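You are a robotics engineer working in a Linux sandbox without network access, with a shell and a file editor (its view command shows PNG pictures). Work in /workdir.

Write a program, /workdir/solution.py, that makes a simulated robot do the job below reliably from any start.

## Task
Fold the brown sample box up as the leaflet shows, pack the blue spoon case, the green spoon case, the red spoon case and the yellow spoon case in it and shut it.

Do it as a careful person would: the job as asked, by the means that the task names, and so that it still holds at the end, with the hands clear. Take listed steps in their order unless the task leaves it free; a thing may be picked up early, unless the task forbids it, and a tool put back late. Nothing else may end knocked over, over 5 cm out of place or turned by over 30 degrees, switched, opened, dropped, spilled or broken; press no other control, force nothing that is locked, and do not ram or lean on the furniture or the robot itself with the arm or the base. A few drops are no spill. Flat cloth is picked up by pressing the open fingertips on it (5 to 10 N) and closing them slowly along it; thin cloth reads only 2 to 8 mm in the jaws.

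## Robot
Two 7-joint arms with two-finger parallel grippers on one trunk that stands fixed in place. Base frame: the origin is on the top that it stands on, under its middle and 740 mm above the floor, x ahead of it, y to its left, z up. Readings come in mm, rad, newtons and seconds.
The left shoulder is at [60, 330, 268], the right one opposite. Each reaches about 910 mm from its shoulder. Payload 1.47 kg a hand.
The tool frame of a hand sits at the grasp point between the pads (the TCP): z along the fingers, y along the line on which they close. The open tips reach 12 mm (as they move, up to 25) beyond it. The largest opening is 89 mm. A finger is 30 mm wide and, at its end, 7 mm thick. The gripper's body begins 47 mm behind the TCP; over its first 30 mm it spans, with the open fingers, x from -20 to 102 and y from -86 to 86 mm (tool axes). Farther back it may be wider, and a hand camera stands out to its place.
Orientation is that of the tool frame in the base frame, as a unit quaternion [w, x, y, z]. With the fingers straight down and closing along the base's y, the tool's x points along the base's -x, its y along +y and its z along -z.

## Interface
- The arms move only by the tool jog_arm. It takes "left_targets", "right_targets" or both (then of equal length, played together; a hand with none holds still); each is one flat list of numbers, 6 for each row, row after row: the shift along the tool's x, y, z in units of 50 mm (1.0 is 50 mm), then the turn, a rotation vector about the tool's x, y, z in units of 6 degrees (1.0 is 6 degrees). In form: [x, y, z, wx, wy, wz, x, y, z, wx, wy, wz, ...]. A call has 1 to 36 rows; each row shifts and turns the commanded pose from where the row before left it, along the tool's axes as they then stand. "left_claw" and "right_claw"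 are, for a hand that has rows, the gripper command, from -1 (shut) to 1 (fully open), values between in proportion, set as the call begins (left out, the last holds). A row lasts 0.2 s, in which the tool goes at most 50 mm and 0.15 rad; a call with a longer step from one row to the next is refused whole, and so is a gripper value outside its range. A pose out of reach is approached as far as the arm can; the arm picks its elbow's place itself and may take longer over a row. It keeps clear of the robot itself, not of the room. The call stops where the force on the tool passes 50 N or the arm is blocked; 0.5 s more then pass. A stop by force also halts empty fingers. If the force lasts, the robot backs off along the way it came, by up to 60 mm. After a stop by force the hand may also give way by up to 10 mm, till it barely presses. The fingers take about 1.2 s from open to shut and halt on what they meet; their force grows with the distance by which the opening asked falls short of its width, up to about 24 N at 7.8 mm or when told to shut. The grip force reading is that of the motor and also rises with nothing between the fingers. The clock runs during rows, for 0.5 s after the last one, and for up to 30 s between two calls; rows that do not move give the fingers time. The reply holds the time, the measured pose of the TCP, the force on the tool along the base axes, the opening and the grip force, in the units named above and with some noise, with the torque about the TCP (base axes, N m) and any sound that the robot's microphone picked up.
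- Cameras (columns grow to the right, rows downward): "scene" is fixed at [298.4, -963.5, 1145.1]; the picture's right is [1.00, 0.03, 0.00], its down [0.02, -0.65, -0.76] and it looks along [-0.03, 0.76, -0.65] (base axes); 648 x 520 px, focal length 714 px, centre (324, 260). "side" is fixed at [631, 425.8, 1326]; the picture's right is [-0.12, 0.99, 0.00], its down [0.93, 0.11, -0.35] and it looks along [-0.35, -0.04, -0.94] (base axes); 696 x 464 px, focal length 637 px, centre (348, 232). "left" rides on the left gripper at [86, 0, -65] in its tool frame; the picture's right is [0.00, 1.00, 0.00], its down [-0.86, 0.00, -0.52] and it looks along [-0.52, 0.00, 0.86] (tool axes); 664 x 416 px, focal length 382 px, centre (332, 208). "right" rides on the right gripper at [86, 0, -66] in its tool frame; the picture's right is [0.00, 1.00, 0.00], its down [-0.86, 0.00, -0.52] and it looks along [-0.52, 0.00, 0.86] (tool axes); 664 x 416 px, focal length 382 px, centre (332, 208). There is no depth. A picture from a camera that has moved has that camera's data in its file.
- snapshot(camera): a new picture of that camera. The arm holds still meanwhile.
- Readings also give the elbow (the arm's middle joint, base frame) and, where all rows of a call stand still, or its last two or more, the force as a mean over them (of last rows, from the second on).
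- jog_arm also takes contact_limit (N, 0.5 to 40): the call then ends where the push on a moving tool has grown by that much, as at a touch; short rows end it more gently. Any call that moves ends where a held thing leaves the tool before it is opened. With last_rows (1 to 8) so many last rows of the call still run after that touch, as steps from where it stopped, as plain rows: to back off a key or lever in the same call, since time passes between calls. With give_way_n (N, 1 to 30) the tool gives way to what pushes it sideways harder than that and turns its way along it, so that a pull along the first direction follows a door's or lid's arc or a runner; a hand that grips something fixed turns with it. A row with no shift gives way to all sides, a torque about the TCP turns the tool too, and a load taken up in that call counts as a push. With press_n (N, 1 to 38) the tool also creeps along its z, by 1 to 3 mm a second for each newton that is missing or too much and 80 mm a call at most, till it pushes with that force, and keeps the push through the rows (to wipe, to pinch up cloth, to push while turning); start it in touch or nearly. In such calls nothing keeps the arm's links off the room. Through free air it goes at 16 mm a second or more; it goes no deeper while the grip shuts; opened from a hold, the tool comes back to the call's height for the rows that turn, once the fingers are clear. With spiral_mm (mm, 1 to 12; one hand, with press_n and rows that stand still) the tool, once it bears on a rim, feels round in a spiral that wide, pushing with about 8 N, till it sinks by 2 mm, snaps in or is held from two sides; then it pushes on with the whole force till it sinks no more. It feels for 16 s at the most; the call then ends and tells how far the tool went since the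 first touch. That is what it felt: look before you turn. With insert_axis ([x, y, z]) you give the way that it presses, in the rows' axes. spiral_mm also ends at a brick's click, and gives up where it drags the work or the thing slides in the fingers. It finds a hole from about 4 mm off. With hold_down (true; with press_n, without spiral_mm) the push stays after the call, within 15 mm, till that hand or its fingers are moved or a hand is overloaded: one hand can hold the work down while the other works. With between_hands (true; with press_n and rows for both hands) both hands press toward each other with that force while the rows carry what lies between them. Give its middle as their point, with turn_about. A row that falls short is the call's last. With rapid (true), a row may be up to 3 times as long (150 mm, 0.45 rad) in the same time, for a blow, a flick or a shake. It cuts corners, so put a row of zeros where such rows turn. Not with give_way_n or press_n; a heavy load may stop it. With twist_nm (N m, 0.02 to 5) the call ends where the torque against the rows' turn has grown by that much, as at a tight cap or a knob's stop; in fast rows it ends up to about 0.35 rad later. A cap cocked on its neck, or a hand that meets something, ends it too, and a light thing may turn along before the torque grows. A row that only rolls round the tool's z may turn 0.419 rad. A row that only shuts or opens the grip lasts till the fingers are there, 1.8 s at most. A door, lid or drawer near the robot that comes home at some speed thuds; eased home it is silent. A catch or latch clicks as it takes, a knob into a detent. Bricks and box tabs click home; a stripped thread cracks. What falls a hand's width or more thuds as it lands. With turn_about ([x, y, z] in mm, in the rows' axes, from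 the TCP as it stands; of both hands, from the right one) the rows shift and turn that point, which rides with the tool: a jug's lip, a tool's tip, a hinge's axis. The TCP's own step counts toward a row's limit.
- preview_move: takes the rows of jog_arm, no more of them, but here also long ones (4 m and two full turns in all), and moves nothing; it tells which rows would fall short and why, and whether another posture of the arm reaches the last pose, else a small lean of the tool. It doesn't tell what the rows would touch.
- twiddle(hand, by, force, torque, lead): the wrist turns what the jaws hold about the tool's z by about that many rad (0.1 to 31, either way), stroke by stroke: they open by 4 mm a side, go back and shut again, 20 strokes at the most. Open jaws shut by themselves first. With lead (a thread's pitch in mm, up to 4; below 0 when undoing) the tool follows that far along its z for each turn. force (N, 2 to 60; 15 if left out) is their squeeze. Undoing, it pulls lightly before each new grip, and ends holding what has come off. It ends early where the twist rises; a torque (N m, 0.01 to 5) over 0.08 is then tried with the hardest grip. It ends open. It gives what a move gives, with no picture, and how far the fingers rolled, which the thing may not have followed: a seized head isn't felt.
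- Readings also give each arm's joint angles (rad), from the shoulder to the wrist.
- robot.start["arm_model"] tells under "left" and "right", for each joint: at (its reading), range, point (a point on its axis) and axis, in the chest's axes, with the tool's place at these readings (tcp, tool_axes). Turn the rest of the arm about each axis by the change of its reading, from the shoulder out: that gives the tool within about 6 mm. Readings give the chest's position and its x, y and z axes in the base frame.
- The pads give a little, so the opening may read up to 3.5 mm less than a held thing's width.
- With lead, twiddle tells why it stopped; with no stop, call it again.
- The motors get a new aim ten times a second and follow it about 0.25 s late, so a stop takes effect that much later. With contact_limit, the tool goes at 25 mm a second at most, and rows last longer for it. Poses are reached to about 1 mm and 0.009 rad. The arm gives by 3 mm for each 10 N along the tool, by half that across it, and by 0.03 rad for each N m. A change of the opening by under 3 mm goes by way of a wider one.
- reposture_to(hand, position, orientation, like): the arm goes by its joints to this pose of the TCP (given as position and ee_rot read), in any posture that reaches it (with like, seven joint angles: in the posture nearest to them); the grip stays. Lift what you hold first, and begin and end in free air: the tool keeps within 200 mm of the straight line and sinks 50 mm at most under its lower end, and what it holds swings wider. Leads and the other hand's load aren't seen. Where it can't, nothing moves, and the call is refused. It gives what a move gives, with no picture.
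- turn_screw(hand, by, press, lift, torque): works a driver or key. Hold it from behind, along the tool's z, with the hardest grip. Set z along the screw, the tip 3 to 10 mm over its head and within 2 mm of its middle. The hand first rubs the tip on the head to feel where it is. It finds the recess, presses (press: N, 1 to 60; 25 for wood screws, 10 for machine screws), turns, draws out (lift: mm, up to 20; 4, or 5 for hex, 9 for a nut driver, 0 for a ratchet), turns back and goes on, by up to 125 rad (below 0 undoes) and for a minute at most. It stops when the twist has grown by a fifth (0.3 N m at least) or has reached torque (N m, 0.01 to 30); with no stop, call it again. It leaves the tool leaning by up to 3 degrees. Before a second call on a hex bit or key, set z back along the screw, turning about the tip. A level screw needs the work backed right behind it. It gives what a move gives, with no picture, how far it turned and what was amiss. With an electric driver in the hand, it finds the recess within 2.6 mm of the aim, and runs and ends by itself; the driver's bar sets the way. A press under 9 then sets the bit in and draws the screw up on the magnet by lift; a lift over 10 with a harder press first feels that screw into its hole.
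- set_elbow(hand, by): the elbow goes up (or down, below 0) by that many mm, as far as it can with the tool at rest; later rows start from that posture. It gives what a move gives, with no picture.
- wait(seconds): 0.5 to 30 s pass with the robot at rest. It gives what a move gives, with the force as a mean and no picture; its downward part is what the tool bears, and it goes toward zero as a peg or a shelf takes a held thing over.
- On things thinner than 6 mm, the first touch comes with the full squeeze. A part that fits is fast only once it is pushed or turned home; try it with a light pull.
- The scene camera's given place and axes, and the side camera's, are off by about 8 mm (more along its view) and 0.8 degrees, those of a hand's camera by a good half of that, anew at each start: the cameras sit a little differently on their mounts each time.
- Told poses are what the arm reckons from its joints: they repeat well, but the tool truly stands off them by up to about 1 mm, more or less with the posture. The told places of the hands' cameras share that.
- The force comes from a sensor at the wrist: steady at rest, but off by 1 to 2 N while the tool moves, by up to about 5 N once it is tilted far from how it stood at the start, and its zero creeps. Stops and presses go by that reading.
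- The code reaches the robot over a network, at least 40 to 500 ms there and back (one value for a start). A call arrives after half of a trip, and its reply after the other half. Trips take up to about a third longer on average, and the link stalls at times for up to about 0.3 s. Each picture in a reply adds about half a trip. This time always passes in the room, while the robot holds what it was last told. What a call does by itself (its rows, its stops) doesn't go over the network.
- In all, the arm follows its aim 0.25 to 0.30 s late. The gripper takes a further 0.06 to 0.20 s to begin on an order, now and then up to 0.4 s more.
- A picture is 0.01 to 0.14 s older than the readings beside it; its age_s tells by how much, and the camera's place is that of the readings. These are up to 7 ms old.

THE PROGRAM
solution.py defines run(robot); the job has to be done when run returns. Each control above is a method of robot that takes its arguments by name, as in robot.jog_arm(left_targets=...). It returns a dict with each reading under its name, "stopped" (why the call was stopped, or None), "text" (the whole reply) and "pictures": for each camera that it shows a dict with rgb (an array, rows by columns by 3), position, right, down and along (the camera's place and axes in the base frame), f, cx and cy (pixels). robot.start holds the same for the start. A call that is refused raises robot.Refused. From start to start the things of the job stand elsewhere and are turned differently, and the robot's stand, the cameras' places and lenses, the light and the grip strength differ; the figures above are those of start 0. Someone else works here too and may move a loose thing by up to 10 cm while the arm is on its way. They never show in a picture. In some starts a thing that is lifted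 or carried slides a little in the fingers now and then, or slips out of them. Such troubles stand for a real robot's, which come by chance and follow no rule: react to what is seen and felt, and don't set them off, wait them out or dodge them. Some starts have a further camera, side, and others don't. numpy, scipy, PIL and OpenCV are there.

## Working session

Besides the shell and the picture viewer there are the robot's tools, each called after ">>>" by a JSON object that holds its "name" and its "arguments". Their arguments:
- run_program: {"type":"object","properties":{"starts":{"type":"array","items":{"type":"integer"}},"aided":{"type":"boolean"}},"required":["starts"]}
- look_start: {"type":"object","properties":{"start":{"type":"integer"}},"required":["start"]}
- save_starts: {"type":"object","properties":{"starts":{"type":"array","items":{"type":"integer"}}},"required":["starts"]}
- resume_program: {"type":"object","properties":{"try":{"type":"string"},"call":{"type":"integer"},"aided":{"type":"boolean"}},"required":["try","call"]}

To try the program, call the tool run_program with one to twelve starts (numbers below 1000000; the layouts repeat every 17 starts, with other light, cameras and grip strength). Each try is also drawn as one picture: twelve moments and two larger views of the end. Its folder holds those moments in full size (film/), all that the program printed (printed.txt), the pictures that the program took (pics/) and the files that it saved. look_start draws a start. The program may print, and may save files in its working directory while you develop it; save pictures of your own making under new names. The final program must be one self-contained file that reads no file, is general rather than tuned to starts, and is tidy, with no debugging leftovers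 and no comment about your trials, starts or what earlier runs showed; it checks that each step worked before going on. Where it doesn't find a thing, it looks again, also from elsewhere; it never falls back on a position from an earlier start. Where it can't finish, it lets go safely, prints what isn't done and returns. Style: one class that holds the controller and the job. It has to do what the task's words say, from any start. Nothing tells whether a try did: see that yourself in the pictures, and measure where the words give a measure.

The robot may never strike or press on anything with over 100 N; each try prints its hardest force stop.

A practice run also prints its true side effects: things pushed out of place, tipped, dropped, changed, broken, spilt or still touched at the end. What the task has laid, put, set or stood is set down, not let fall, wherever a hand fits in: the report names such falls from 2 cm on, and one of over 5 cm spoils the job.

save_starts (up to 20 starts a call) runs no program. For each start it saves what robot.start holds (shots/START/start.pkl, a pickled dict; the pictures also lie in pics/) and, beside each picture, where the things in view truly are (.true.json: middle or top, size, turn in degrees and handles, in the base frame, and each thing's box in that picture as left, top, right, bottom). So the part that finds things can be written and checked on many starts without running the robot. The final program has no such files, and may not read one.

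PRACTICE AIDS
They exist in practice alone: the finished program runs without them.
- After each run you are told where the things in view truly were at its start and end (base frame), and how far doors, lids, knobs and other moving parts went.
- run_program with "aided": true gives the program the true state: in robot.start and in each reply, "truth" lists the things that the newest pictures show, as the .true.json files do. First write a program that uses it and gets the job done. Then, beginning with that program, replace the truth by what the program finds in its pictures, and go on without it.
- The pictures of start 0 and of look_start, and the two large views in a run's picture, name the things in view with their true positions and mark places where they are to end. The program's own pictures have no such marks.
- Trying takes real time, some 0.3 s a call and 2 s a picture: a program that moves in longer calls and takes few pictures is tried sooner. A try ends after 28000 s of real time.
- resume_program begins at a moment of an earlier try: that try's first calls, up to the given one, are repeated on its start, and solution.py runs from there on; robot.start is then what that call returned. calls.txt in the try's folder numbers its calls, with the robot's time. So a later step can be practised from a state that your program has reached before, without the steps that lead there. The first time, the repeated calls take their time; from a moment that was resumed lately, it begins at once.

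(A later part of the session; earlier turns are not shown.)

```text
truly, at the end (base frame, mm): brown sample box middle [314.0, 42.0, 2.0], turned -176.0 degrees; blue spoon case middle [276.0, 7.0, 13.0], turned 4.0 degrees; brown sample box inside top [315.0, 41.0, 3.0], turned -176.0 degrees; green spoon case middle [356.0, 13.0, 13.0], turned -176.0 degrees; red spoon case middle [352.0, 70.0, 13.0], turned 5.0 degrees; yellow spoon case middle [264.0, 64.0, 13.0], turned 4.0 degrees; brown sample box wall top middle [310.0, 106.0, 49.0], turned to 87.4 degrees (shut 90.0, open 0.0); brown sample box front wall middle [309.0, 109.0, 25.0], turned to 89.4 degrees (shut 90.0, open 0.0); brown sample box lid flap middle [310.0, 97.0, 30.0], turned to 87.0 degrees (shut 90.0, open 0.0); brown sample box inner wall middle [310.0, 102.0, 26.0], turned to 91.7 degrees (shut 90.0, open 0.0); brown sample box left front ear middle [372.0, 110.0, 25.0], turned to 89.6 degrees (shut 90.0, open 0.0); brown sample box right front ear middle [247.0, 101.0, 25.0], turned to 89.6 degrees (shut 90.0, open 0.0); brown sample box lid middle [315.0, 35.0, 49.0], turned to 92.6 degrees (shut 90.0, open 0.0); brown sample box left lid wing middle [401.0, 44.0, 31.0], turned to 91.6 degrees (shut 90.0, open 0.0); brown sample box right lid wing middle [228.0, 32.0, 31.0], turned to 89.5 degrees (shut 90.0, open 0.0); brown sample box left side middle [406.0, 49.0, 25.0], turned to 89.2 degrees (shut 90.0, open 0.0)
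truly, parts that move: brown sample box left front ear turns from 90 (shut) to 0 (open) degrees: -0 at the start, -53.4 to 150.8 on the way, 89.6 at the end; brown sample box inner wall turns from 90 (shut) to 0 (open) degrees: 0 at the start, -3.8 to 108.8 on the way, 91.7 at the end; brown sample box wall top turns from 90 (shut) to 0 (open) degrees: -0 at the start, -0 to 98.6 on the way, 87.4 at the end; brown sample box left side turns from 90 (shut) to 0 (open) degrees: 0 at the start, 0 to 154.6 on the way, 89.2 at the end; brown sample box front wall turns from 90 (shut) to 0 (open) degrees: -0 at the start, -0.1 to 90.6 on the way, 89.4 at the end; brown sample box left back ear turns from 90 (shut) to 0 (open) degrees: 0 at the start, -53.3 to 154.2 on the way, 89.4 at the end; brown sample box right front ear turns from 90 (shut) to 0 (open) degrees: -0 at the start, -48.7 to 150.8 on the way, 89.6 at the end; brown sample box right side turns from 90 (shut) to 0 (open) degrees: 0 at the start, 0 to 153.3 on the way, 89.1 at the end
The box is folded, packed and shut.

start 206: the program ran to its end; ended at 1054 s after 635 calls; force stops 1, the hardest at 50 N; side effects: none; picture: runs/081_start206/film.png
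truly, at the start (base frame, mm): brown sample box middle [252.0, -396.0, 2.0], turned -25.0 degrees; blue spoon case middle [480.0, -476.0, 14.0], turned -114.0 degrees; brown sample box inside top [252.0, -395.0, 3.0], turned -25.0 degrees; green spoon case middle [435.0, -563.0, 14.0], turned -119.0 degrees; red spoon case middle [546.0, -510.0, 14.0], turned -121.0 degrees; yellow spoon case middle [501.0, -597.0, 14.0], turned -115.0 degrees; box leaflet middle [589.0, -83.0, 133.0], turned -46.0 degrees; brown sample box right side middle [356.0, -445.0, 2.0], turned to 0.0 degrees (shut 90.0, open 0.0); brown sample box right back ear middle [394.0, -363.0, 2.0], turned to 0.0 degrees (shut 90.0, open 0.0); brown sample box right front ear middle [317.0, -529.0, 2.0], turned to -0.0 degrees (shut 90.0, open 0.0); steel tray middle [490.0, -537.0, 6.0], turned -117.0 degrees; brown sample box lid flap middle [359.0, -164.0, 2.0], turned to 0.0 degrees (shut 90.0, open 0.0); brown sample box front wall middle [214.0, -478.0, 2.0], turned to -0.0 degrees (shut 90.0, open 0.0); brown sample box back wall middle [290.0, -314.0, 2.0], turned to -0.0 degrees (shut 90.0, open 0.0); brown sample box right lid wing middle [421.0, -279.0, 2.0], turned to 0.0 degrees (shut 90.0, open 0.0); brown sample box wall top middle [203.0, -503.0, 2.0], turned to -0.0 degrees (shut 90.0, open 0.0)
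truly, at the end (base frame, mm): brown sample box middle [327.0, -165.0, 2.0], turned -177.0 degrees; blue spoon case middle [287.0, -200.0, 13.0], turned 3.0 degrees; brown sample box inside top [327.0, -167.0, 3.0], turned -177.0 degrees; green spoon case middle [284.0, -143.0, 13.0], turned 2.0 degrees; red spoon case middle [371.0, -198.0, 13.0], turned -177.0 degrees; yellow spoon case middle [367.0, -140.0, 13.0], turned -177.0 degrees; brown sample box wall top middle [324.0, -102.0, 49.0], turned to 88.1 degrees (shut 90.0, open 0.0); brown sample box lid middle [328.0, -172.0, 47.0], turned to 93.9 degrees (shut 90.0, open 0.0); brown sample box back wall middle [330.0, -233.0, 25.0], turned to 87.4 degrees (shut 90.0, open 0.0); brown sample box front wall middle [324.0, -99.0, 25.0], turned to 89.4 degrees (shut 90.0, open 0.0); brown sample box inner wall middle [324.0, -106.0, 26.0], turned to 91.0 degrees (shut 90.0, open 0.0); brown sample box lid flap middle [325.0, -110.0, 26.0], turned to 85.7 degrees (shut 90.0, open 0.0); brown sample box left back ear middle [395.0, -226.0, 25.0], turned to 89.5 degrees (shut 90.0, open 0.0); brown sample box right back ear middle [265.0, -232.0, 25.0], turned to 89.5 degrees (shut 90.0, open 0.0); brown sample box right front ear middle [262.0, -105.0, 25.0], turned to 89.6 degrees (shut 90.0, open 0.0); brown sample box right lid wing middle [241.0, -174.0, 30.0], turned to 91.8 degrees (shut 90.0, open 0.0)
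truly, parts that move: brown sample box right side turns from 90 (shut) to 0 (open) degrees: 0 at the start, 0 to 153.5 on the way, 89.4 at the end; brown sample box right back ear turns from 90 (shut) to 0 (open) degrees: 0 at the start, -50 to 154.1 on the way, 89.5 at the end; brown sample box right front ear turns from 90 (shut) to 0 (open) degrees: -0 at the start, -50.1 to 152.1 on the way, 89.6 at the end; brown sample box lid flap turns from 90 (shut) to 0 (open) degrees: 0 at the start, 0 to 142.8 on the way, 85.7 at the end; brown sample box front wall turns from 90 (shut) to 0 (open) degrees: -0 at the start, -0.1 to 90.7 on the way, 89.4 at the end; brown sample box back wall turns from 90 (shut) to 0 (open) degrees: -0 at the start, -0.4 to 90.6 on the way, 87.4 at the end; brown sample box right lid wing turns from 90 (shut) to 0 (open) degrees: 0 at the start, 0 to 167.6 on the way, 91.8 at the end; brown sample box wall top turns from 90 (shut) to 0 (open) degrees: -0 at the start, -0 to 98.7 on the way, 88.1 at the end
Trying the front wall again: stopped in row 4 (right hand): the force on the tool passed its limit at 50 N (the readings are from after the stop); the commanded pose is now the measured one.
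The box is folded, packed and shut.

start 207: the program ran to its end; ended at 1144 s after 625 calls; force stops 0; side effects: none; picture: runs/081_start207/film.png
truly, at the start (base frame, mm): brown sample box middle [166.0, -41.0, 2.0], turned 117.0 degrees; blue spoon case middle [252.0, 225.0, 14.0], turned 89.0 degrees; brown sample box inside top [164.0, -42.0, 3.0], turned 117.0 degrees; green spoon case middle [259.0, 323.0, 14.0], turned 84.0 degrees; red spoon case middle [178.0, 231.0, 14.0], turned 82.0 degrees; yellow spoon case middle [185.0, 329.0, 14.0], turned 88.0 degrees; brown sample box inner wall middle [293.0, 25.0, 2.0], turned to 0.0 degrees (shut 90.0, open 0.0); brown sample box wall top middle [270.0, 13.0, 2.0], turned to -0.0 degrees (shut 90.0, open 0.0); brown sample box left front ear middle [301.0, -101.0, 2.0], turned to -0.0 degrees (shut 90.0, open 0.0); brown sample box front wall middle [246.0, 1.0, 2.0], turned to -0.0 degrees (shut 90.0, open 0.0); brown sample box right front ear middle [195.0, 104.0, 2.0], turned to -0.0 degrees (shut 90.0, open 0.0); brown sample box left side middle [219.0, -143.0, 2.0], turned to 0.0 degrees (shut 90.0, open 0.0); steel tray middle [219.0, 277.0, 6.0], turned 86.0 degrees
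truly, at the end (base frame, mm): brown sample box middle [313.0, -346.0, 2.0], turned -11.0 degrees; blue spoon case middle [358.0, -321.0, 13.0], turned -11.0 degrees; brown sample box inside top [313.0, -344.0, 3.0], turned -11.0 degrees; green spoon case middle [280.0, -304.0, 13.0], turned 171.0 degrees; red spoon case middle [268.0, -361.0, 13.0], turned 170.0 degrees; yellow spoon case middle [349.0, -377.0, 13.0], turned -11.0 degrees; brown sample box wall top middle [301.0, -408.0, 49.0], turned to 85.0 degrees (shut 90.0, open 0.0); brown sample box lid middle [314.0, -339.0, 48.0], turned to 93.1 degrees (shut 90.0, open 0.0); brown sample box back wall middle [325.0, -279.0, 25.0], turned to 87.3 degrees (shut 90.0, open 0.0); brown sample box lid flap middle [302.0, -400.0, 28.0], turned to 86.5 degrees (shut 90.0, open 0.0); brown sample box front wall middle [300.0, -411.0, 25.0], turned to 89.4 degrees (shut 90.0, open 0.0); brown sample box inner wall middle [302.0, -404.0, 26.0], turned to 94.1 degrees (shut 90.0, open 0.0); brown sample box right back ear middle [388.0, -295.0, 25.0], turned to 89.5 degrees (shut 90.0, open 0.0); brown sample box left back ear middle [260.0, -271.0, 25.0], turned to 89.5 degrees (shut 90.0, open 0.0); brown sample box right front ear middle [362.0, -420.0, 25.0], turned to 89.6 degrees (shut 90.0, open 0.0); brown sample box left front ear middle [239.0, -396.0, 25.0], turned to 89.6 degrees (shut 90.0, open 0.0)
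truly, parts that move: brown sample box inner wall turns from 90 (shut) to 0 (open) degrees: 0 at the start, -5.7 to 109 on the way, 94.1 at the end; brown sample box wall top turns from 90 (shut) to 0 (open) degrees: -0 at the start, -0 to 98.7 on the way, 85 at the end; brown sample box left front ear turns from 90 (shut) to 0 (open) degrees: -0 at the start, -58.4 to 154 on the way, 89.6 at the end; brown sample box front wall turns from 90 (shut) to 0 (open) degrees: -0 at the start, -0 to 90.7 on the way, 89.4 at the end; brown sample box right front ear turns from 90 (shut) to 0 (open) degrees: -0 at the start, -72.7 to 151 on the way, 89.6 at the end; brown sample box left side turns from 90 (shut) to 0 (open) degrees: 0 at the start, 0 to 156.1 on the way, 89 at the end; brown sample box right side turns from 90 (shut) to 0 (open) degrees: 0 at the start, 0 to 159.9 on the way, 89.3 at the end; brown sample box back wall turns from 90 (shut) to 0 (open) degrees: -0 at the start, -0.3 to 90.6 on the way, 87.3 at the end
The box is folded, packed and shut.

start 208: the program ran to its end; ended at 1575 s after 877 calls; force stops 0; side effects: none; picture: runs/081_start208/film.png
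truly, at the start (base frame, mm): brown sample box middle [153.0, 76.0, 2.0], turned 109.0 degrees; blue spoon case middle [251.0, 322.0, 14.0], turned 89.0 degrees; brown sample box inside top [152.0, 76.0, 3.0], turned 109.0 degrees; green spoon case middle [257.0, 419.0, 14.0], turned 84.0 degrees; red spoon case middle [177.0, 326.0, 14.0], turned 82.0 degrees; yellow spoon case middle [183.0, 424.0, 14.0], turned 88.0 degrees; blue t-shirt middle [-31.0, 651.0, 22.0], its own corners (two of the hem, then the upper outer ends) [[-190.0, 760.0, 40.0], [79.0, 751.0, 34.0], [126.0, 628.0, 20.0], [-169.0, 605.0, 36.0]], the middle of its top edge [4.0, 526.0, 44.0], 23% lying open; laundry basket middle [-35.0, 650.0, 25.0], turned 90.0 degrees; brown sample box inner wall middle [289.0, 124.0, 2.0], turned to 0.0 degrees (shut 90.0, open 0.0); brown sample box wall top middle [264.0, 115.0, 2.0], turned to -0.0 degrees (shut 90.0, open 0.0); brown sample box left front ear middle [278.0, -2.0, 2.0], turned to -0.0 degrees (shut 90.0, open 0.0); brown sample box front wall middle [239.0, 106.0, 2.0], turned to -0.0 degrees (shut 90.0, open 0.0); steel tray middle [217.0, 373.0, 6.0], turned 86.0 degrees; brown sample box left side middle [191.0, -32.0, 2.0], turned to 0.0 degrees (shut 90.0, open 0.0); brown sample box right front ear middle [203.0, 215.0, 2.0], turned to -0.0 degrees (shut 90.0, open 0.0); brown sample box right side middle [116.0, 185.0, 2.0], turned to 0.0 degrees (shut 90.0, open 0.0)
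truly, at the end (base frame, mm): brown sample box middle [210.0, 79.0, 2.0], turned 175.0 degrees; blue spoon case middle [167.0, 55.0, 13.0], turned 175.0 degrees; brown sample box inside top [209.0, 77.0, 3.0], turned 175.0 degrees; green spoon case middle [258.0, 415.0, 14.0], turned 87.0 degrees; red spoon case middle [177.0, 326.0, 14.0], turned 82.0 degrees; yellow spoon case middle [188.0, 423.0, 14.0], turned 90.0 degrees; brown sample box wall top middle [215.0, 142.0, 49.0], turned to 86.2 degrees (shut 90.0, open 0.0); brown sample box left side middle [301.0, 71.0, 25.0], turned to 89.0 degrees (shut 90.0, open 0.0); brown sample box left front ear middle [277.0, 137.0, 26.0], turned to 89.6 degrees (shut 90.0, open 0.0); brown sample box inner wall middle [214.0, 138.0, 26.0], turned to 92.9 degrees (shut 90.0, open 0.0); brown sample box front wall middle [215.0, 145.0, 25.0], turned to 89.4 degrees (shut 90.0, open 0.0); brown sample box left back ear middle [270.0, 7.0, 25.0], turned to 83.1 degrees (shut 90.0, open 0.0); steel tray middle [217.0, 373.0, 6.0], turned 86.0 degrees; brown sample box right front ear middle [152.0, 147.0, 26.0], turned to 89.6 degrees (shut 90.0, open 0.0); brown sample box right back ear middle [139.0, 20.0, 25.0], turned to 87.2 degrees (shut 90.0, open 0.0); brown sample box right side middle [118.0, 86.0, 25.0], turned to 89.0 degrees (shut 90.0, open 0.0)
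truly, parts that move: brown sample box inner wall turns from 90 (shut) to 0 (open) degrees: 0 at the start, -6.1 to 109.2 on the way, 92.9 at the end; brown sample box wall top turns from 90 (shut) to 0 (open) degrees: -0 at the start, -0 to 97.9 on the way, 86.2 at the end; brown sample box left front ear turns from 90 (shut) to 0 (open) degrees: -0 at the start, -71.1 to 152.1 on the way, 89.6 at the end; brown sample box front wall turns from 90 (shut) to 0 (open) degrees: -0 at the start, -0.1 to 90.1 on the way, 89.4 at the end; brown sample box left side turns from 90 (shut) to 0 (open) degrees: 0 at the start, 0 to 159.6 on the way, 89 at the end; brown sample box right front ear turns from 90 (shut) to 0 (open) degrees: -0 at the start, -73.9 to 152.1 on the way, 89.6 at the end; brown sample box right side turns from 90 (shut) to 0 (open) degrees: 0 at the start, 0 to 160.2 on the way, 89 at the end; brown sample box left back ear turns from 90 (shut) to 0 (open) degrees: 0 at the start, -71 to 154.1 on the way, 83.1 at the end
Trying the blue again: there is no free way for the arms.
Trying the green again: there is no free way for the arms.
Trying the green again: there is no free way for the arms.
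Trying the green again: there is no free way for the arms.
Trying the red again: the red case cannot be reached.
Trying the red again: the red case cannot be reached.
Trying the red again: the red case cannot be reached.
Trying the yellow again: there is no free way for the arms.
Trying the yellow again: there is no free way for the arms.
Trying the yellow again: there is no free way for the arms.
Trying the green again: there is no free way for the arms.
Trying the green again: there is no free way for the arms.
Trying the green again: the green case cannot be reached.
Trying the red again: the red case cannot be reached.
Trying the red again: the red case cannot be reached.
Trying the red again: the red case cannot be reached.
Trying the yellow again: there is no free way for the arms.
Trying the yellow again: there is no free way for the arms.
Trying the yellow again: the yellow case cannot be reached.
Trying the green again: there is no free way for the arms.
Trying the green again: there is no free way for the arms.
Not done: red, yellow, green, back wall, lid (there is no free way for the arms).

start 212: the program ran to its end; ended at 1126 s after 664 calls; force stops 0; side effects: none; picture: runs/081_start212/film.png
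truly, at the start (base frame, mm): brown sample box middle [64.0, -163.0, 2.0], turned -86.0 degrees; blue spoon case middle [103.0, -537.0, 14.0], turned 0.0 degrees; brown sample box inside top [66.0, -163.0, 3.0], turned -86.0 degrees; green spoon case middle [201.0, -543.0, 14.0], turned -5.0 degrees; red spoon case middle [108.0, -463.0, 14.0], turned -7.0 degrees; yellow spoon case middle [205.0, -469.0, 14.0], turned -1.0 degrees; box leaflet middle [491.0, -116.0, 133.0], turned -74.0 degrees; brown sample box lid flap middle [319.0, -145.0, 2.0], turned to 0.0 degrees (shut 90.0, open 0.0); brown sample box left lid wing middle [234.0, -46.0, 2.0], turned to 0.0 degrees (shut 90.0, open 0.0); brown sample box lid middle [239.0, -151.0, 2.0], turned to -0.0 degrees (shut 90.0, open 0.0); blue t-shirt middle [281.0, -751.0, 22.0], its own corners (two of the hem, then the upper outer ends) [[440.0, -860.0, 40.0], [171.0, -851.0, 34.0], [124.0, -728.0, 20.0], [419.0, -705.0, 36.0]], the middle of its top edge [246.0, -626.0, 44.0], 23% lying open; laundry basket middle [285.0, -750.0, 25.0], turned -90.0 degrees; brown sample box left back ear middle [145.0, -42.0, 2.0], turned to 0.0 degrees (shut 90.0, open 0.0); steel tray middle [154.0, -503.0, 6.0], turned -3.0 degrees; brown sample box right lid wing middle [249.0, -255.0, 2.0], turned to 0.0 degrees (shut 90.0, open 0.0); brown sample box back wall middle [154.0, -157.0, 2.0], turned to -0.0 degrees (shut 90.0, open 0.0)
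truly, at the end (base frame, mm): brown sample box middle [404.0, 267.0, 2.0], turned 125.0 degrees; blue spoon case middle [402.0, 214.0, 13.0], turned 125.0 degrees; brown sample box inside top [403.0, 266.0, 3.0], turned 125.0 degrees; green spoon case middle [447.0, 248.0, 13.0], turned -55.0 degrees; red spoon case middle [348.0, 282.0, 13.0], turned -55.0 degrees; brown sample box wall top middle [456.0, 304.0, 49.0], turned to 87.3 degrees (shut 90.0, open 0.0); brown sample box lid middle [399.0, 263.0, 48.0], turned to 92.7 degrees (shut 90.0, open 0.0); brown sample box back wall middle [349.0, 228.0, 25.0], turned to 87.3 degrees (shut 90.0, open 0.0); brown sample box lid flap middle [449.0, 299.0, 29.0], turned to 86.8 degrees (shut 90.0, open 0.0); brown sample box front wall middle [459.0, 306.0, 25.0], turned to 89.4 degrees (shut 90.0, open 0.0); brown sample box inner wall middle [453.0, 302.0, 26.0], turned to 91.8 degrees (shut 90.0, open 0.0); brown sample box left back ear middle [390.0, 177.0, 25.0], turned to 89.4 degrees (shut 90.0, open 0.0); brown sample box right back ear middle [315.0, 284.0, 25.0], turned to 89.4 degrees (shut 90.0, open 0.0); brown sample box left front ear middle [492.0, 253.0, 25.0], turned to 89.6 degrees (shut 90.0, open 0.0); brown sample box right front ear middle [420.0, 355.0, 25.0], turned to 89.6 degrees (shut 90.0, open 0.0); brown sample box left lid wing middle [451.0, 195.0, 31.0], turned to 93.0 degrees (shut 90.0, open 0.0)
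truly, parts that move: brown sample box lid flap turns from 90 (shut) to 0 (open) degrees: 0 at the start, 0 to 144 on the way, 86.8 at the end; brown sample box left lid wing turns from 90 (shut) to 0 (open) degrees: 0 at the start, 0 to 167.1 on the way, 93 at the end; brown sample box lid turns from 90 (shut) to 0 (open) degrees: -0 at the start, -0.2 to 92.7 on the way, 92.7 at the end; brown sample box left back ear turns from 90 (shut) to 0 (open) degrees: 0 at the start, -36.3 to 152.9 on the way, 89.4 at the end; brown sample box right lid wing turns from 90 (shut) to 0 (open) degrees: 0 at the start, 0 to 162.4 on the way, 90.2 at the end; brown sample box back wall turns from 90 (shut) to 0 (open) degrees: -0 at the start, -0.2 to 90.6 on the way, 87.3 at the end; brown sample box left side turns from 90 (shut) to 0 (open) degrees: 0 at the start, 0 to 149.7 on the way, 89.2 at the end; brown sample box right back ear turns from 90 (shut) to 0 (open) degrees: 0 at the start, -42.9 to 154.3 on the way, 89.4 at the end
Trying the red again: the right arm was refused its way: it found no way there; nothing moved.
The box is folded, packed and shut.

start 213: the program ran to its end; ended at 1195 s after 655 calls; force stops 1, the hardest at 50 N; side effects: none; picture: runs/081_start213/film.png
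truly, at the start (base frame, mm): brown sample box middle [32.0, -169.0, 2.0], turned -89.0 degrees; blue spoon case middle [265.0, -446.0, 14.0], turned 177.0 degrees; brown sample box inside top [33.0, -169.0, 3.0], turned -89.0 degrees; green spoon case middle [167.0, -437.0, 14.0], turned 172.0 degrees; red spoon case middle [257.0, -520.0, 14.0], turned 170.0 degrees; yellow spoon case middle [160.0, -510.0, 14.0], turned 176.0 degrees; box leaflet middle [502.0, -120.0, 133.0], turned -89.0 degrees; brown sample box lid flap middle [288.0, -164.0, 2.0], turned to 0.0 degrees (shut 90.0, open 0.0); brown sample box left lid wing middle [208.0, -61.0, 2.0], turned to 0.0 degrees (shut 90.0, open 0.0); brown sample box lid middle [207.0, -166.0, 2.0], turned to -0.0 degrees (shut 90.0, open 0.0); blue t-shirt middle [281.0, -750.0, 22.0], its own corners (two of the hem, then the upper outer ends) [[441.0, -860.0, 40.0], [171.0, -851.0, 34.0], [124.0, -728.0, 20.0], [419.0, -704.0, 36.0]], the middle of its top edge [247.0, -626.0, 44.0], 23% lying open; laundry basket middle [285.0, -750.0, 25.0], turned -90.0 degrees; brown sample box right lid wing middle [212.0, -270.0, 2.0], turned to 0.0 degrees (shut 90.0, open 0.0); brown sample box left back ear middle [119.0, -52.0, 2.0], turned to 0.0 degrees (shut 90.0, open 0.0); brown sample box back wall middle [122.0, -167.0, 2.0], turned to -0.0 degrees (shut 90.0, open 0.0); steel tray middle [212.0, -478.0, 6.0], turned 174.0 degrees
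truly, at the end (base frame, mm): brown sample box middle [278.0, 94.0, 2.0], turned 177.0 degrees; blue spoon case middle [236.0, 61.0, 13.0], turned 176.0 degrees; brown sample box inside top [278.0, 92.0, 3.0], turned 177.0 degrees; yellow spoon case middle [319.0, 114.0, 13.0], turned -3.0 degrees; brown sample box wall top middle [282.0, 157.0, 49.0], turned to 86.8 degrees (shut 90.0, open 0.0); brown sample box lid middle [278.0, 87.0, 47.0], turned to 94.0 degrees (shut 90.0, open 0.0); brown sample box back wall middle [275.0, 26.0, 25.0], turned to 87.4 degrees (shut 90.0, open 0.0); brown sample box front wall middle [282.0, 161.0, 25.0], turned to 89.4 degrees (shut 90.0, open 0.0); brown sample box inner wall middle [282.0, 154.0, 26.0], turned to 92.3 degrees (shut 90.0, open 0.0); brown sample box lid flap middle [281.0, 149.0, 26.0], turned to 85.7 degrees (shut 90.0, open 0.0); brown sample box left back ear middle [340.0, 27.0, 25.0], turned to 89.5 degrees (shut 90.0, open 0.0); brown sample box right back ear middle [210.0, 34.0, 25.0], turned to 89.5 degrees (shut 90.0, open 0.0); brown sample box left front ear middle [344.0, 154.0, 25.0], turned to 89.6 degrees (shut 90.0, open 0.0); brown sample box right front ear middle [219.0, 161.0, 25.0], turned to 89.6 degrees (shut 90.0, open 0.0); brown sample box left lid wing middle [364.0, 85.0, 29.0], turned to 91.5 degrees (shut 90.0, open 0.0); brown sample box right lid wing middle [192.0, 94.0, 29.0], turned to 91.1 degrees (shut 90.0, open 0.0)
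truly, parts that move: brown sample box lid flap turns from 90 (shut) to 0 (open) degrees: 0 at the start, 0 to 140.9 on the way, 85.7 at the end; brown sample box left lid wing turns from 90 (shut) to 0 (open) degrees: 0 at the start, 0 to 165.3 on the way, 91.5 at the end; brown sample box lid turns from 90 (shut) to 0 (open) degrees: -0 at the start, -0.3 to 94 on the way, 94 at the end; brown sample box right lid wing turns from 90 (shut) to 0 (open) degrees: 0 at the start, 0 to 164 on the way, 91.1 at the end; brown sample box left back ear turns from 90 (shut) to 0 (open) degrees: 0 at the start, -32 to 153 on the way, 89.5 at the end; brown sample box back wall turns from 90 (shut) to 0 (open) degrees: -0 at the start, -0.4 to 90.6 on the way, 87.4 at the end; brown sample box right back ear turns from 90 (shut) to 0 (open) degrees: 0 at the start, -34.7 to 156.7 on the way, 89.5 at the end; brown sample box left side turns from 90 (shut) to 0 (open) degrees: 0 at the start, 0 to 148.5 on the way, 89.4 at the end
Trying the right side again: stopped in row 26 (left hand): the force on the tool passed its limit at 50 N (the readings are from after the stop); the commanded pose is now the measured one.
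The box is folded, packed and shut.

start 216: the program ran to its end; ended at 7244 s after 4329 calls; force stops 4, the hardest at 56 N; side effects: none; picture: runs/081_start216/film.png
truly, at the start (base frame, mm): brown sample box middle [161.0, 144.0, 2.0], turned -100.0 degrees; blue spoon case middle [214.0, -73.0, 14.0], turned -96.0 degrees; brown sample box inside top [163.0, 143.0, 3.0], turned -100.0 degrees; green spoon case middle [198.0, -170.0, 14.0], turned -101.0 degrees; red spoon case middle [287.0, -85.0, 14.0], turned -103.0 degrees; yellow spoon case middle [271.0, -181.0, 14.0], turned -97.0 degrees; box leaflet middle [559.0, 183.0, 133.0], turned -82.0 degrees; brown sample box lid middle [334.0, 115.0, 2.0], turned to -0.0 degrees (shut 90.0, open 0.0); brown sample box lid flap middle [413.0, 101.0, 2.0], turned to 0.0 degrees (shut 90.0, open 0.0); brown sample box left lid wing middle [354.0, 217.0, 2.0], turned to 0.0 degrees (shut 90.0, open 0.0); brown sample box back wall middle [250.0, 129.0, 2.0], turned to -0.0 degrees (shut 90.0, open 0.0); blue t-shirt middle [331.0, -401.0, 22.0], its own corners (two of the hem, then the upper outer ends) [[490.0, -510.0, 40.0], [221.0, -501.0, 34.0], [174.0, -378.0, 20.0], [469.0, -355.0, 36.0]], the middle of its top edge [296.0, -276.0, 44.0], 23% lying open; brown sample box right lid wing middle [319.0, 11.0, 2.0], turned to 0.0 degrees (shut 90.0, open 0.0); laundry basket middle [335.0, -400.0, 25.0], turned -90.0 degrees; steel tray middle [243.0, -127.0, 6.0], turned -99.0 degrees; brown sample box left back ear middle [268.0, 242.0, 2.0], turned to 0.0 degrees (shut 90.0, open 0.0)
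truly, at the end (base frame, mm): brown sample box middle [322.0, 103.0, 2.0], turned 5.0 degrees; blue spoon case middle [357.0, 140.0, 13.0], turned 6.0 degrees; brown sample box inside top [322.0, 105.0, 3.0], turned 5.0 degrees; green spoon case middle [274.0, 133.0, 13.0], turned -175.0 degrees; red spoon case middle [363.0, 81.0, 13.0], turned 6.0 degrees; yellow spoon case middle [284.0, 74.0, 13.0], turned -175.0 degrees; brown sample box back wall middle [317.0, 171.0, 25.0], turned to 87.4 degrees (shut 90.0, open 0.0); brown sample box lid middle [322.0, 111.0, 47.0], turned to 93.7 degrees (shut 90.0, open 0.0); brown sample box left back ear middle [252.0, 161.0, 25.0], turned to 89.4 degrees (shut 90.0, open 0.0); brown sample box right back ear middle [382.0, 172.0, 25.0], turned to 89.4 degrees (shut 90.0, open 0.0); brown sample box left lid wing middle [235.0, 101.0, 30.0], turned to 89.5 degrees (shut 90.0, open 0.0); brown sample box right lid wing middle [409.0, 115.0, 30.0], turned to 89.4 degrees (shut 90.0, open 0.0); brown sample box left side middle [231.0, 96.0, 25.0], turned to 89.4 degrees (shut 90.0, open 0.0); brown sample box wall top middle [328.0, 40.0, 49.0], turned to 89.6 degrees (shut 90.0, open 0.0); brown sample box right side middle [413.0, 111.0, 25.0], turned to 90.2 degrees (shut 90.0, open 0.0); brown sample box lid flap middle [327.0, 48.0, 27.0], turned to 85.9 degrees (shut 90.0, open 0.0)
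truly, parts that move: brown sample box lid turns from 90 (shut) to 0 (open) degrees: -0 at the start, -0.2 to 93.7 on the way, 93.7 at the end; brown sample box lid flap turns from 90 (shut) to 0 (open) degrees: 0 at the start, 0 to 144.3 on the way, 85.9 at the end; brown sample box left lid wing turns from 90 (shut) to 0 (open) degrees: 0 at the start, 0 to 167.3 on the way, 89.5 at the end; brown sample box back wall turns from 90 (shut) to 0 (open) degrees: -0 at the start, -0.3 to 90.6 on the way, 87.4 at the end; brown sample box right lid wing turns from 90 (shut) to 0 (open) degrees: 0 at the start, 0 to 161.5 on the way, 89.4 at the end; brown sample box left back ear turns from 90 (shut) to 0 (open) degrees: 0 at the start, -37.2 to 152.9 on the way, 89.4 at the end; brown sample box right back ear turns from 90 (shut) to 0 (open) degrees: 0 at the start, -77.4 to 157.7 on the way, 89.4 at the end; brown sample box right side turns from 90 (shut) to 0 (open) degrees: 0 at the start, 0 to 160.6 on the way, 90.2 at the end
Trying the right side again: there is no place for the box where the right side can be reached.
Trying the right side again: there is no place for the box where the right side can be reached.
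Trying the flap again: there is no place for the box where the flap can be reached.
Trying the right side again: there is no place for the box where the right side can be reached.
Trying the left wing again: the box does not come to a place where the left wing can be reached.
Trying the right side again: there is no place for the box where the right side can be reached.
Trying the right side again: there is no place for the box where the right side can be reached.
Trying the right side again: there is no place for the box where the right side can be reached.
Trying the right side again: there is no place for the box where the right side can be reached.
Trying the left wing again: the box does not come to a place where the left wing can be reached.
Trying the left wing again: the box does not come to a place where the left wing can be reached.
Trying the right wing again: the box does not come to a place where the right wing can be reached.
Trying the right wing again: the box does not come to a place where the right wing can be reached.
Trying the right wing again: the box does not come to a place where the right wing can be reached.
Trying the right side again: stopped in row 2 (right hand): the force on the tool passed its limit at 56 N (the readings are from after the stop); the commanded pose is now the measured one.
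Trying the right back ear again: the right back ear stands at only 31 degrees.
Trying the front wall again: the tabs did not click home.
Trying the front wall again: the tabs did not click home.
Trying the red again: there is no free way for the arms.
Trying the red again: there is no free way for the arms.
Trying the red again: the red case is not in the fingers.
Trying the yellow again: there is no free way for the arms.
Trying the yellow again: there is no free way for the arms.
Trying the yellow again: there is no free way for the arms.
Trying the red again: there is no free way for the arms.
Trying the red again: there is no free way for the arms.
The box is folded, packed and shut.
```

```bash
cd /workdir; ls runs/081_start208 runs/081_start208/film; head -3 runs/081_start208/calls.txt | cut -c1-200; sed -n '455,620p' runs/081_start208/calls.txt | cut -c1-150 | awk '{printf "%s\n",$0}' | head -120; cat dev/fake.py | head -30
```

```text
runs/081_start208:
calls.txt
film
film.png
pics
printed.txt
solution.py

runs/081_start208/film:
00_0s.png
01_36s.png
02_90s.png
03_150s.png
04_244s.png
05_347s.png
06_552s.png
07_760s.png
08_992s.png
09_1160s.png
10_1356s.png
11_1575s.png
1 3.8 s jog_arm
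2 5.7 s reposture_to
3 5.9 s snapshot
455 845.9 s jog_arm
456 847.8 s jog_arm
457 849.1 s jog_arm
458 850.9 s jog_arm
459 852.6 s jog_arm
460 854.3 s jog_arm
461 856.1 s jog_arm
462 857.0 s jog_arm
463 858.4 s jog_arm
464 858.5 s snapshot
465 860.9 s jog_arm
466 866.7 s jog_arm
467 868.2 s jog_arm
468 869.3 s jog_arm
469 870.9 s jog_arm
470 871.1 s snapshot
471 871.4 s snapshot
472 894.4 s reposture_to
473 894.6 s snapshot
474 896.6 s jog_arm
475 897.8 s jog_arm
476 901.7 s jog_arm
477 903.7 s jog_arm
478 905.4 s jog_arm
479 907.2 s jog_arm
480 908.3 s jog_arm
481 909.6 s jog_arm
482 910.8 s jog_arm
483 911.0 s snapshot
484 913.2 s jog_arm
485 918.4 s jog_arm
486 922.9 s reposture_to
487 925.4 s jog_arm
488 925.6 s snapshot
489 927.7 s jog_arm
490 929.7 s jog_arm
491 932.0 s jog_arm
492 933.5 s jog_arm
493 935.4 s jog_arm
494 936.4 s jog_arm
495 937.5 s jog_arm
496 942.1 s jog_arm
497 943.7 s jog_arm
498 945.4 s jog_arm
499 946.5 s jog_arm
500 948.1 s jog_arm
501 949.6 s jog_arm
502 951.1 s jog_arm
503 951.3 s snapshot
504 951.6 s snapshot
505 956.9 s reposture_to
506 957.1 s snapshot
507 960.9 s jog_arm
508 963.0 s reposture_to
509 965.2 s reposture_to
510 967.8 s jog_arm
511 968.0 s snapshot
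512 970.2 s jog_arm
513 972.1 s jog_arm
514 974.5 s jog_arm
515 976.0 s jog_arm
516 978.6 s reposture_to
517 981.5 s reposture_to
518 981.7 s snapshot
519 983.1 s jog_arm
520 987.6 s jog_arm
521 989.6 s jog_arm
522 990.9 s jog_arm
523 992.5 s jog_arm
524 992.6 s snapshot
525 995.5 s jog_arm
526 997.3 s reposture_to
527 999.8 s jog_arm
528 1000.0 s snapshot
529 1002.2 s jog_arm
530 1004.1 s jog_arm
531 1006.5 s jog_arm
532 1008.0 s jog_arm
533 1010.4 s jog_arm
534 1011.4 s jog_arm
535 1012.5 s jog_arm
536 1017.4 s jog_arm
537 1018.7 s jog_arm
538 1020.5 s jog_arm
539 1021.6 s jog_arm
540 1023.1 s jog_arm
541 1024.7 s jog_arm
542 1026.2 s jog_arm
543 1026.4 s snapshot
544 1026.8 s snapshot
545 1032.2 s reposture_to
546 1032.4 s snapshot
547 1036.3 s jog_arm
548 1037.8 s reposture_to
549 1040.3 s jog_arm
550 1040.5 s snapshot
551 1042.7 s jog_arm
552 1044.8 s jog_arm
553 1047.2 s jog_arm
554 1048.8 s jog_arm
555 1051.2 s jog_arm
556 1052.1 s jog_arm
557 1053.2 s jog_arm
558 1058.1 s jog_arm
559 1059.5 s jog_arm
560 1061.2 s jog_arm
561 1062.3 s jog_arm
562 1063.9 s jog_arm
563 1065.4 s jog_arm
564 1066.3 s jog_arm
565 1066.5 s snapshot
566 1066.8 s snapshot
567 1068.3 s jog_arm
568 1068.4 s snapshot
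569 1072.3 s jog_arm
570 1076.8 s reposture_to
571 1079.3 s jog_arm
572 1079.5 s snapshot
573 1081.8 s jog_arm
574 1083.8 s jog_arm
import numpy as np, pickle
from scipy.spatial.transform import Rotation as Rot
class Fake:
    class Refused(Exception): pass
    def __init__(s,n,S):
        s.S=S; s.start=pickle.load(open(f'shots/{n}/start.pkl','rb')); s.last=dict(s.start); s.t=0; s.n=n; s.P={}; s.calls=0
        s.j=S.Job.__new__(S.Job); s.j.shoulder={'left':np.array([60,330,268.]),'right':np.array([60,-330,268.])}
        for h in ('left','right'):
            w,x,y,z=s.start[h+'_ee_rot']; s.P[h]=[np.array(s.start[h+'_position'],float),Rot.from_quat([x,y,z,w]).as_matrix()]
    def put(s,h,p,R):
        s.P[h]=[p,R]; q=Rot.from_matrix(R).as_quat(); s.last=dict(s.last); s.last[h+'_position']=list(p); s.last[h+'_ee_rot']=[q[3],*q[:3]]
        s.last[h+'_joint angles']=list(s.j.posture(h,p[None],R[None])[1][0])
    def jog_arm(s,**k):
        s.calls+=1
        for h in ('left','right'):
            r=np.array(k.get(h+'_targets',[])).reshape(-1,6); p,R=s.P[h]
            for a in r:
                assert np.linalg.norm(a[:3])<=1 and np.linalg.norm(np.radians(a[3:]*6))<=.15
                p=p+R@a[:3]*50; R=R@Rot.from_rotvec(np.radians(a[3:]*6)).as_matrix()
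            s.put(h,p,R)
            if h+'_claw' in k: s.last[h+'_finger_gap']=(k[h+'_claw']+1)*44.4
        s.t+=len(r)*.2+.8; s.last['time_s']=s.t; return s.last
    def reposture_to(s,hand,position,orientation,like):
        s.calls+=1; w,x,y,z=orientation; s.t+=1+np.abs(np.array(like)-s.last[hand+'_joint angles']).max()
        s.put(hand,np.array(position),Rot.from_quat([x,y,z,w]).as_matrix()); s.last['time_s']=s.t; return s.last
    def snapshot(s,camera):
        p,R=s.P[camera]; A=R@s.S.CAMERA_AXES; pic=dict(s.start['pictures'][camera]); pic.update(position=p+R@s.S.CAMERA_PLACE,right=A[:,0],down=A[:,1],along=A[:,2])
        return dict(s.last,pictures={camera:pic})
```

View /workdir/runs/081_start208/film.png

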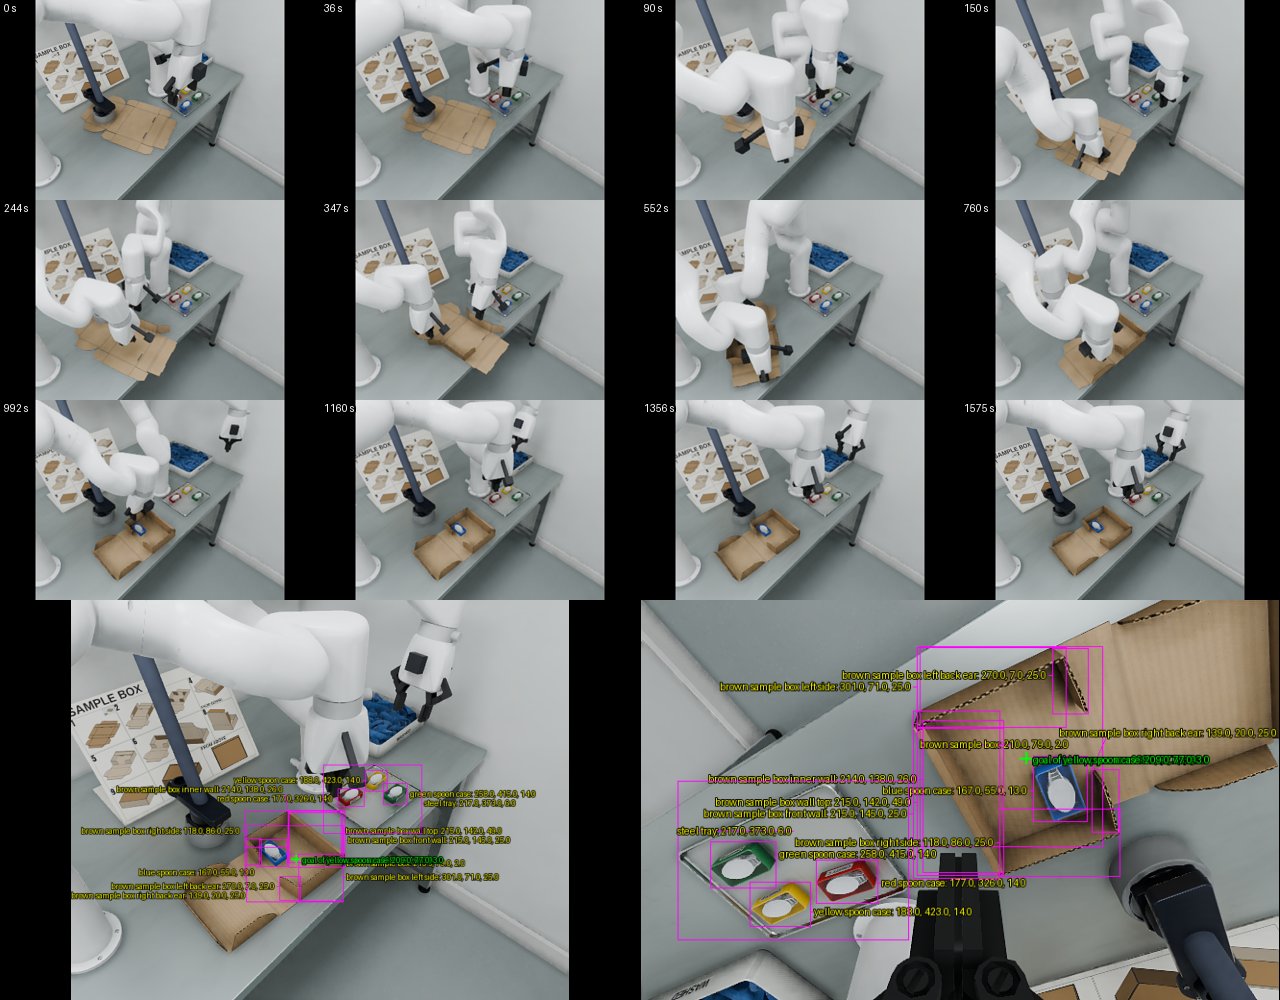

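View /workdir/runs/081_start216/film.png

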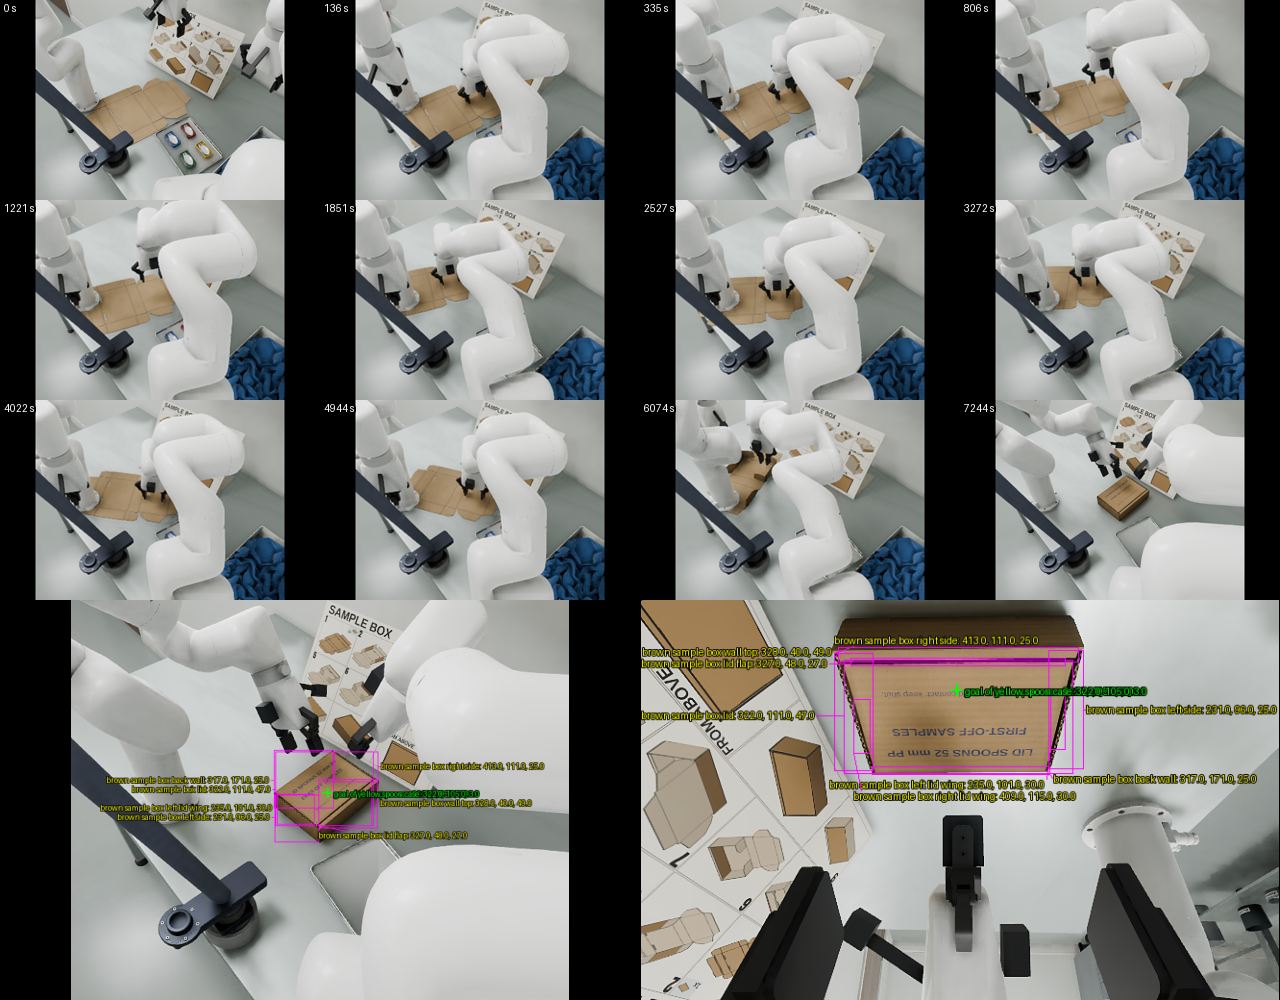

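```bash
cd /workdir && md5sum solution.py && wc -l solution.py src/*.py && ls runs | tail -15 && ls runs/081_start212 runs/081_start212/film && nproc && uptime
```

```text
7db4e4da7e90aa44c86d31a7301a1600  solution.py
  1833 solution.py
    94 src/a_head.py
    20 src/b_init.py
   201 src/b_util.py
   273 src/c_motion.py
   399 src/d_vision.py
   280 src/e_plan.py
   378 src/f_ops.py
   184 src/g_job.py
     4 src/h_run.py
  3666 total
080_start80
080_start83
080_start97
081_start200
081_start201
081_start202
081_start203
081_start204
081_start205
081_start206
081_start207
081_start208
081_start212
081_start213
081_start216
runs/081_start212:
calls.txt
film
film.png
pics
printed.txt
solution.py

runs/081_start212/film:
00_0s.png
01_44s.png
02_78s.png
03_130s.png
04_190s.png
05_264s.png
06_375s.png
07_524s.png
08_681s.png
09_844s.png
10_990s.png
11_1126s.png
2
 10:20:13 up 21:54,  0 users,  load average: 0.00, 0.00, 0.03
```

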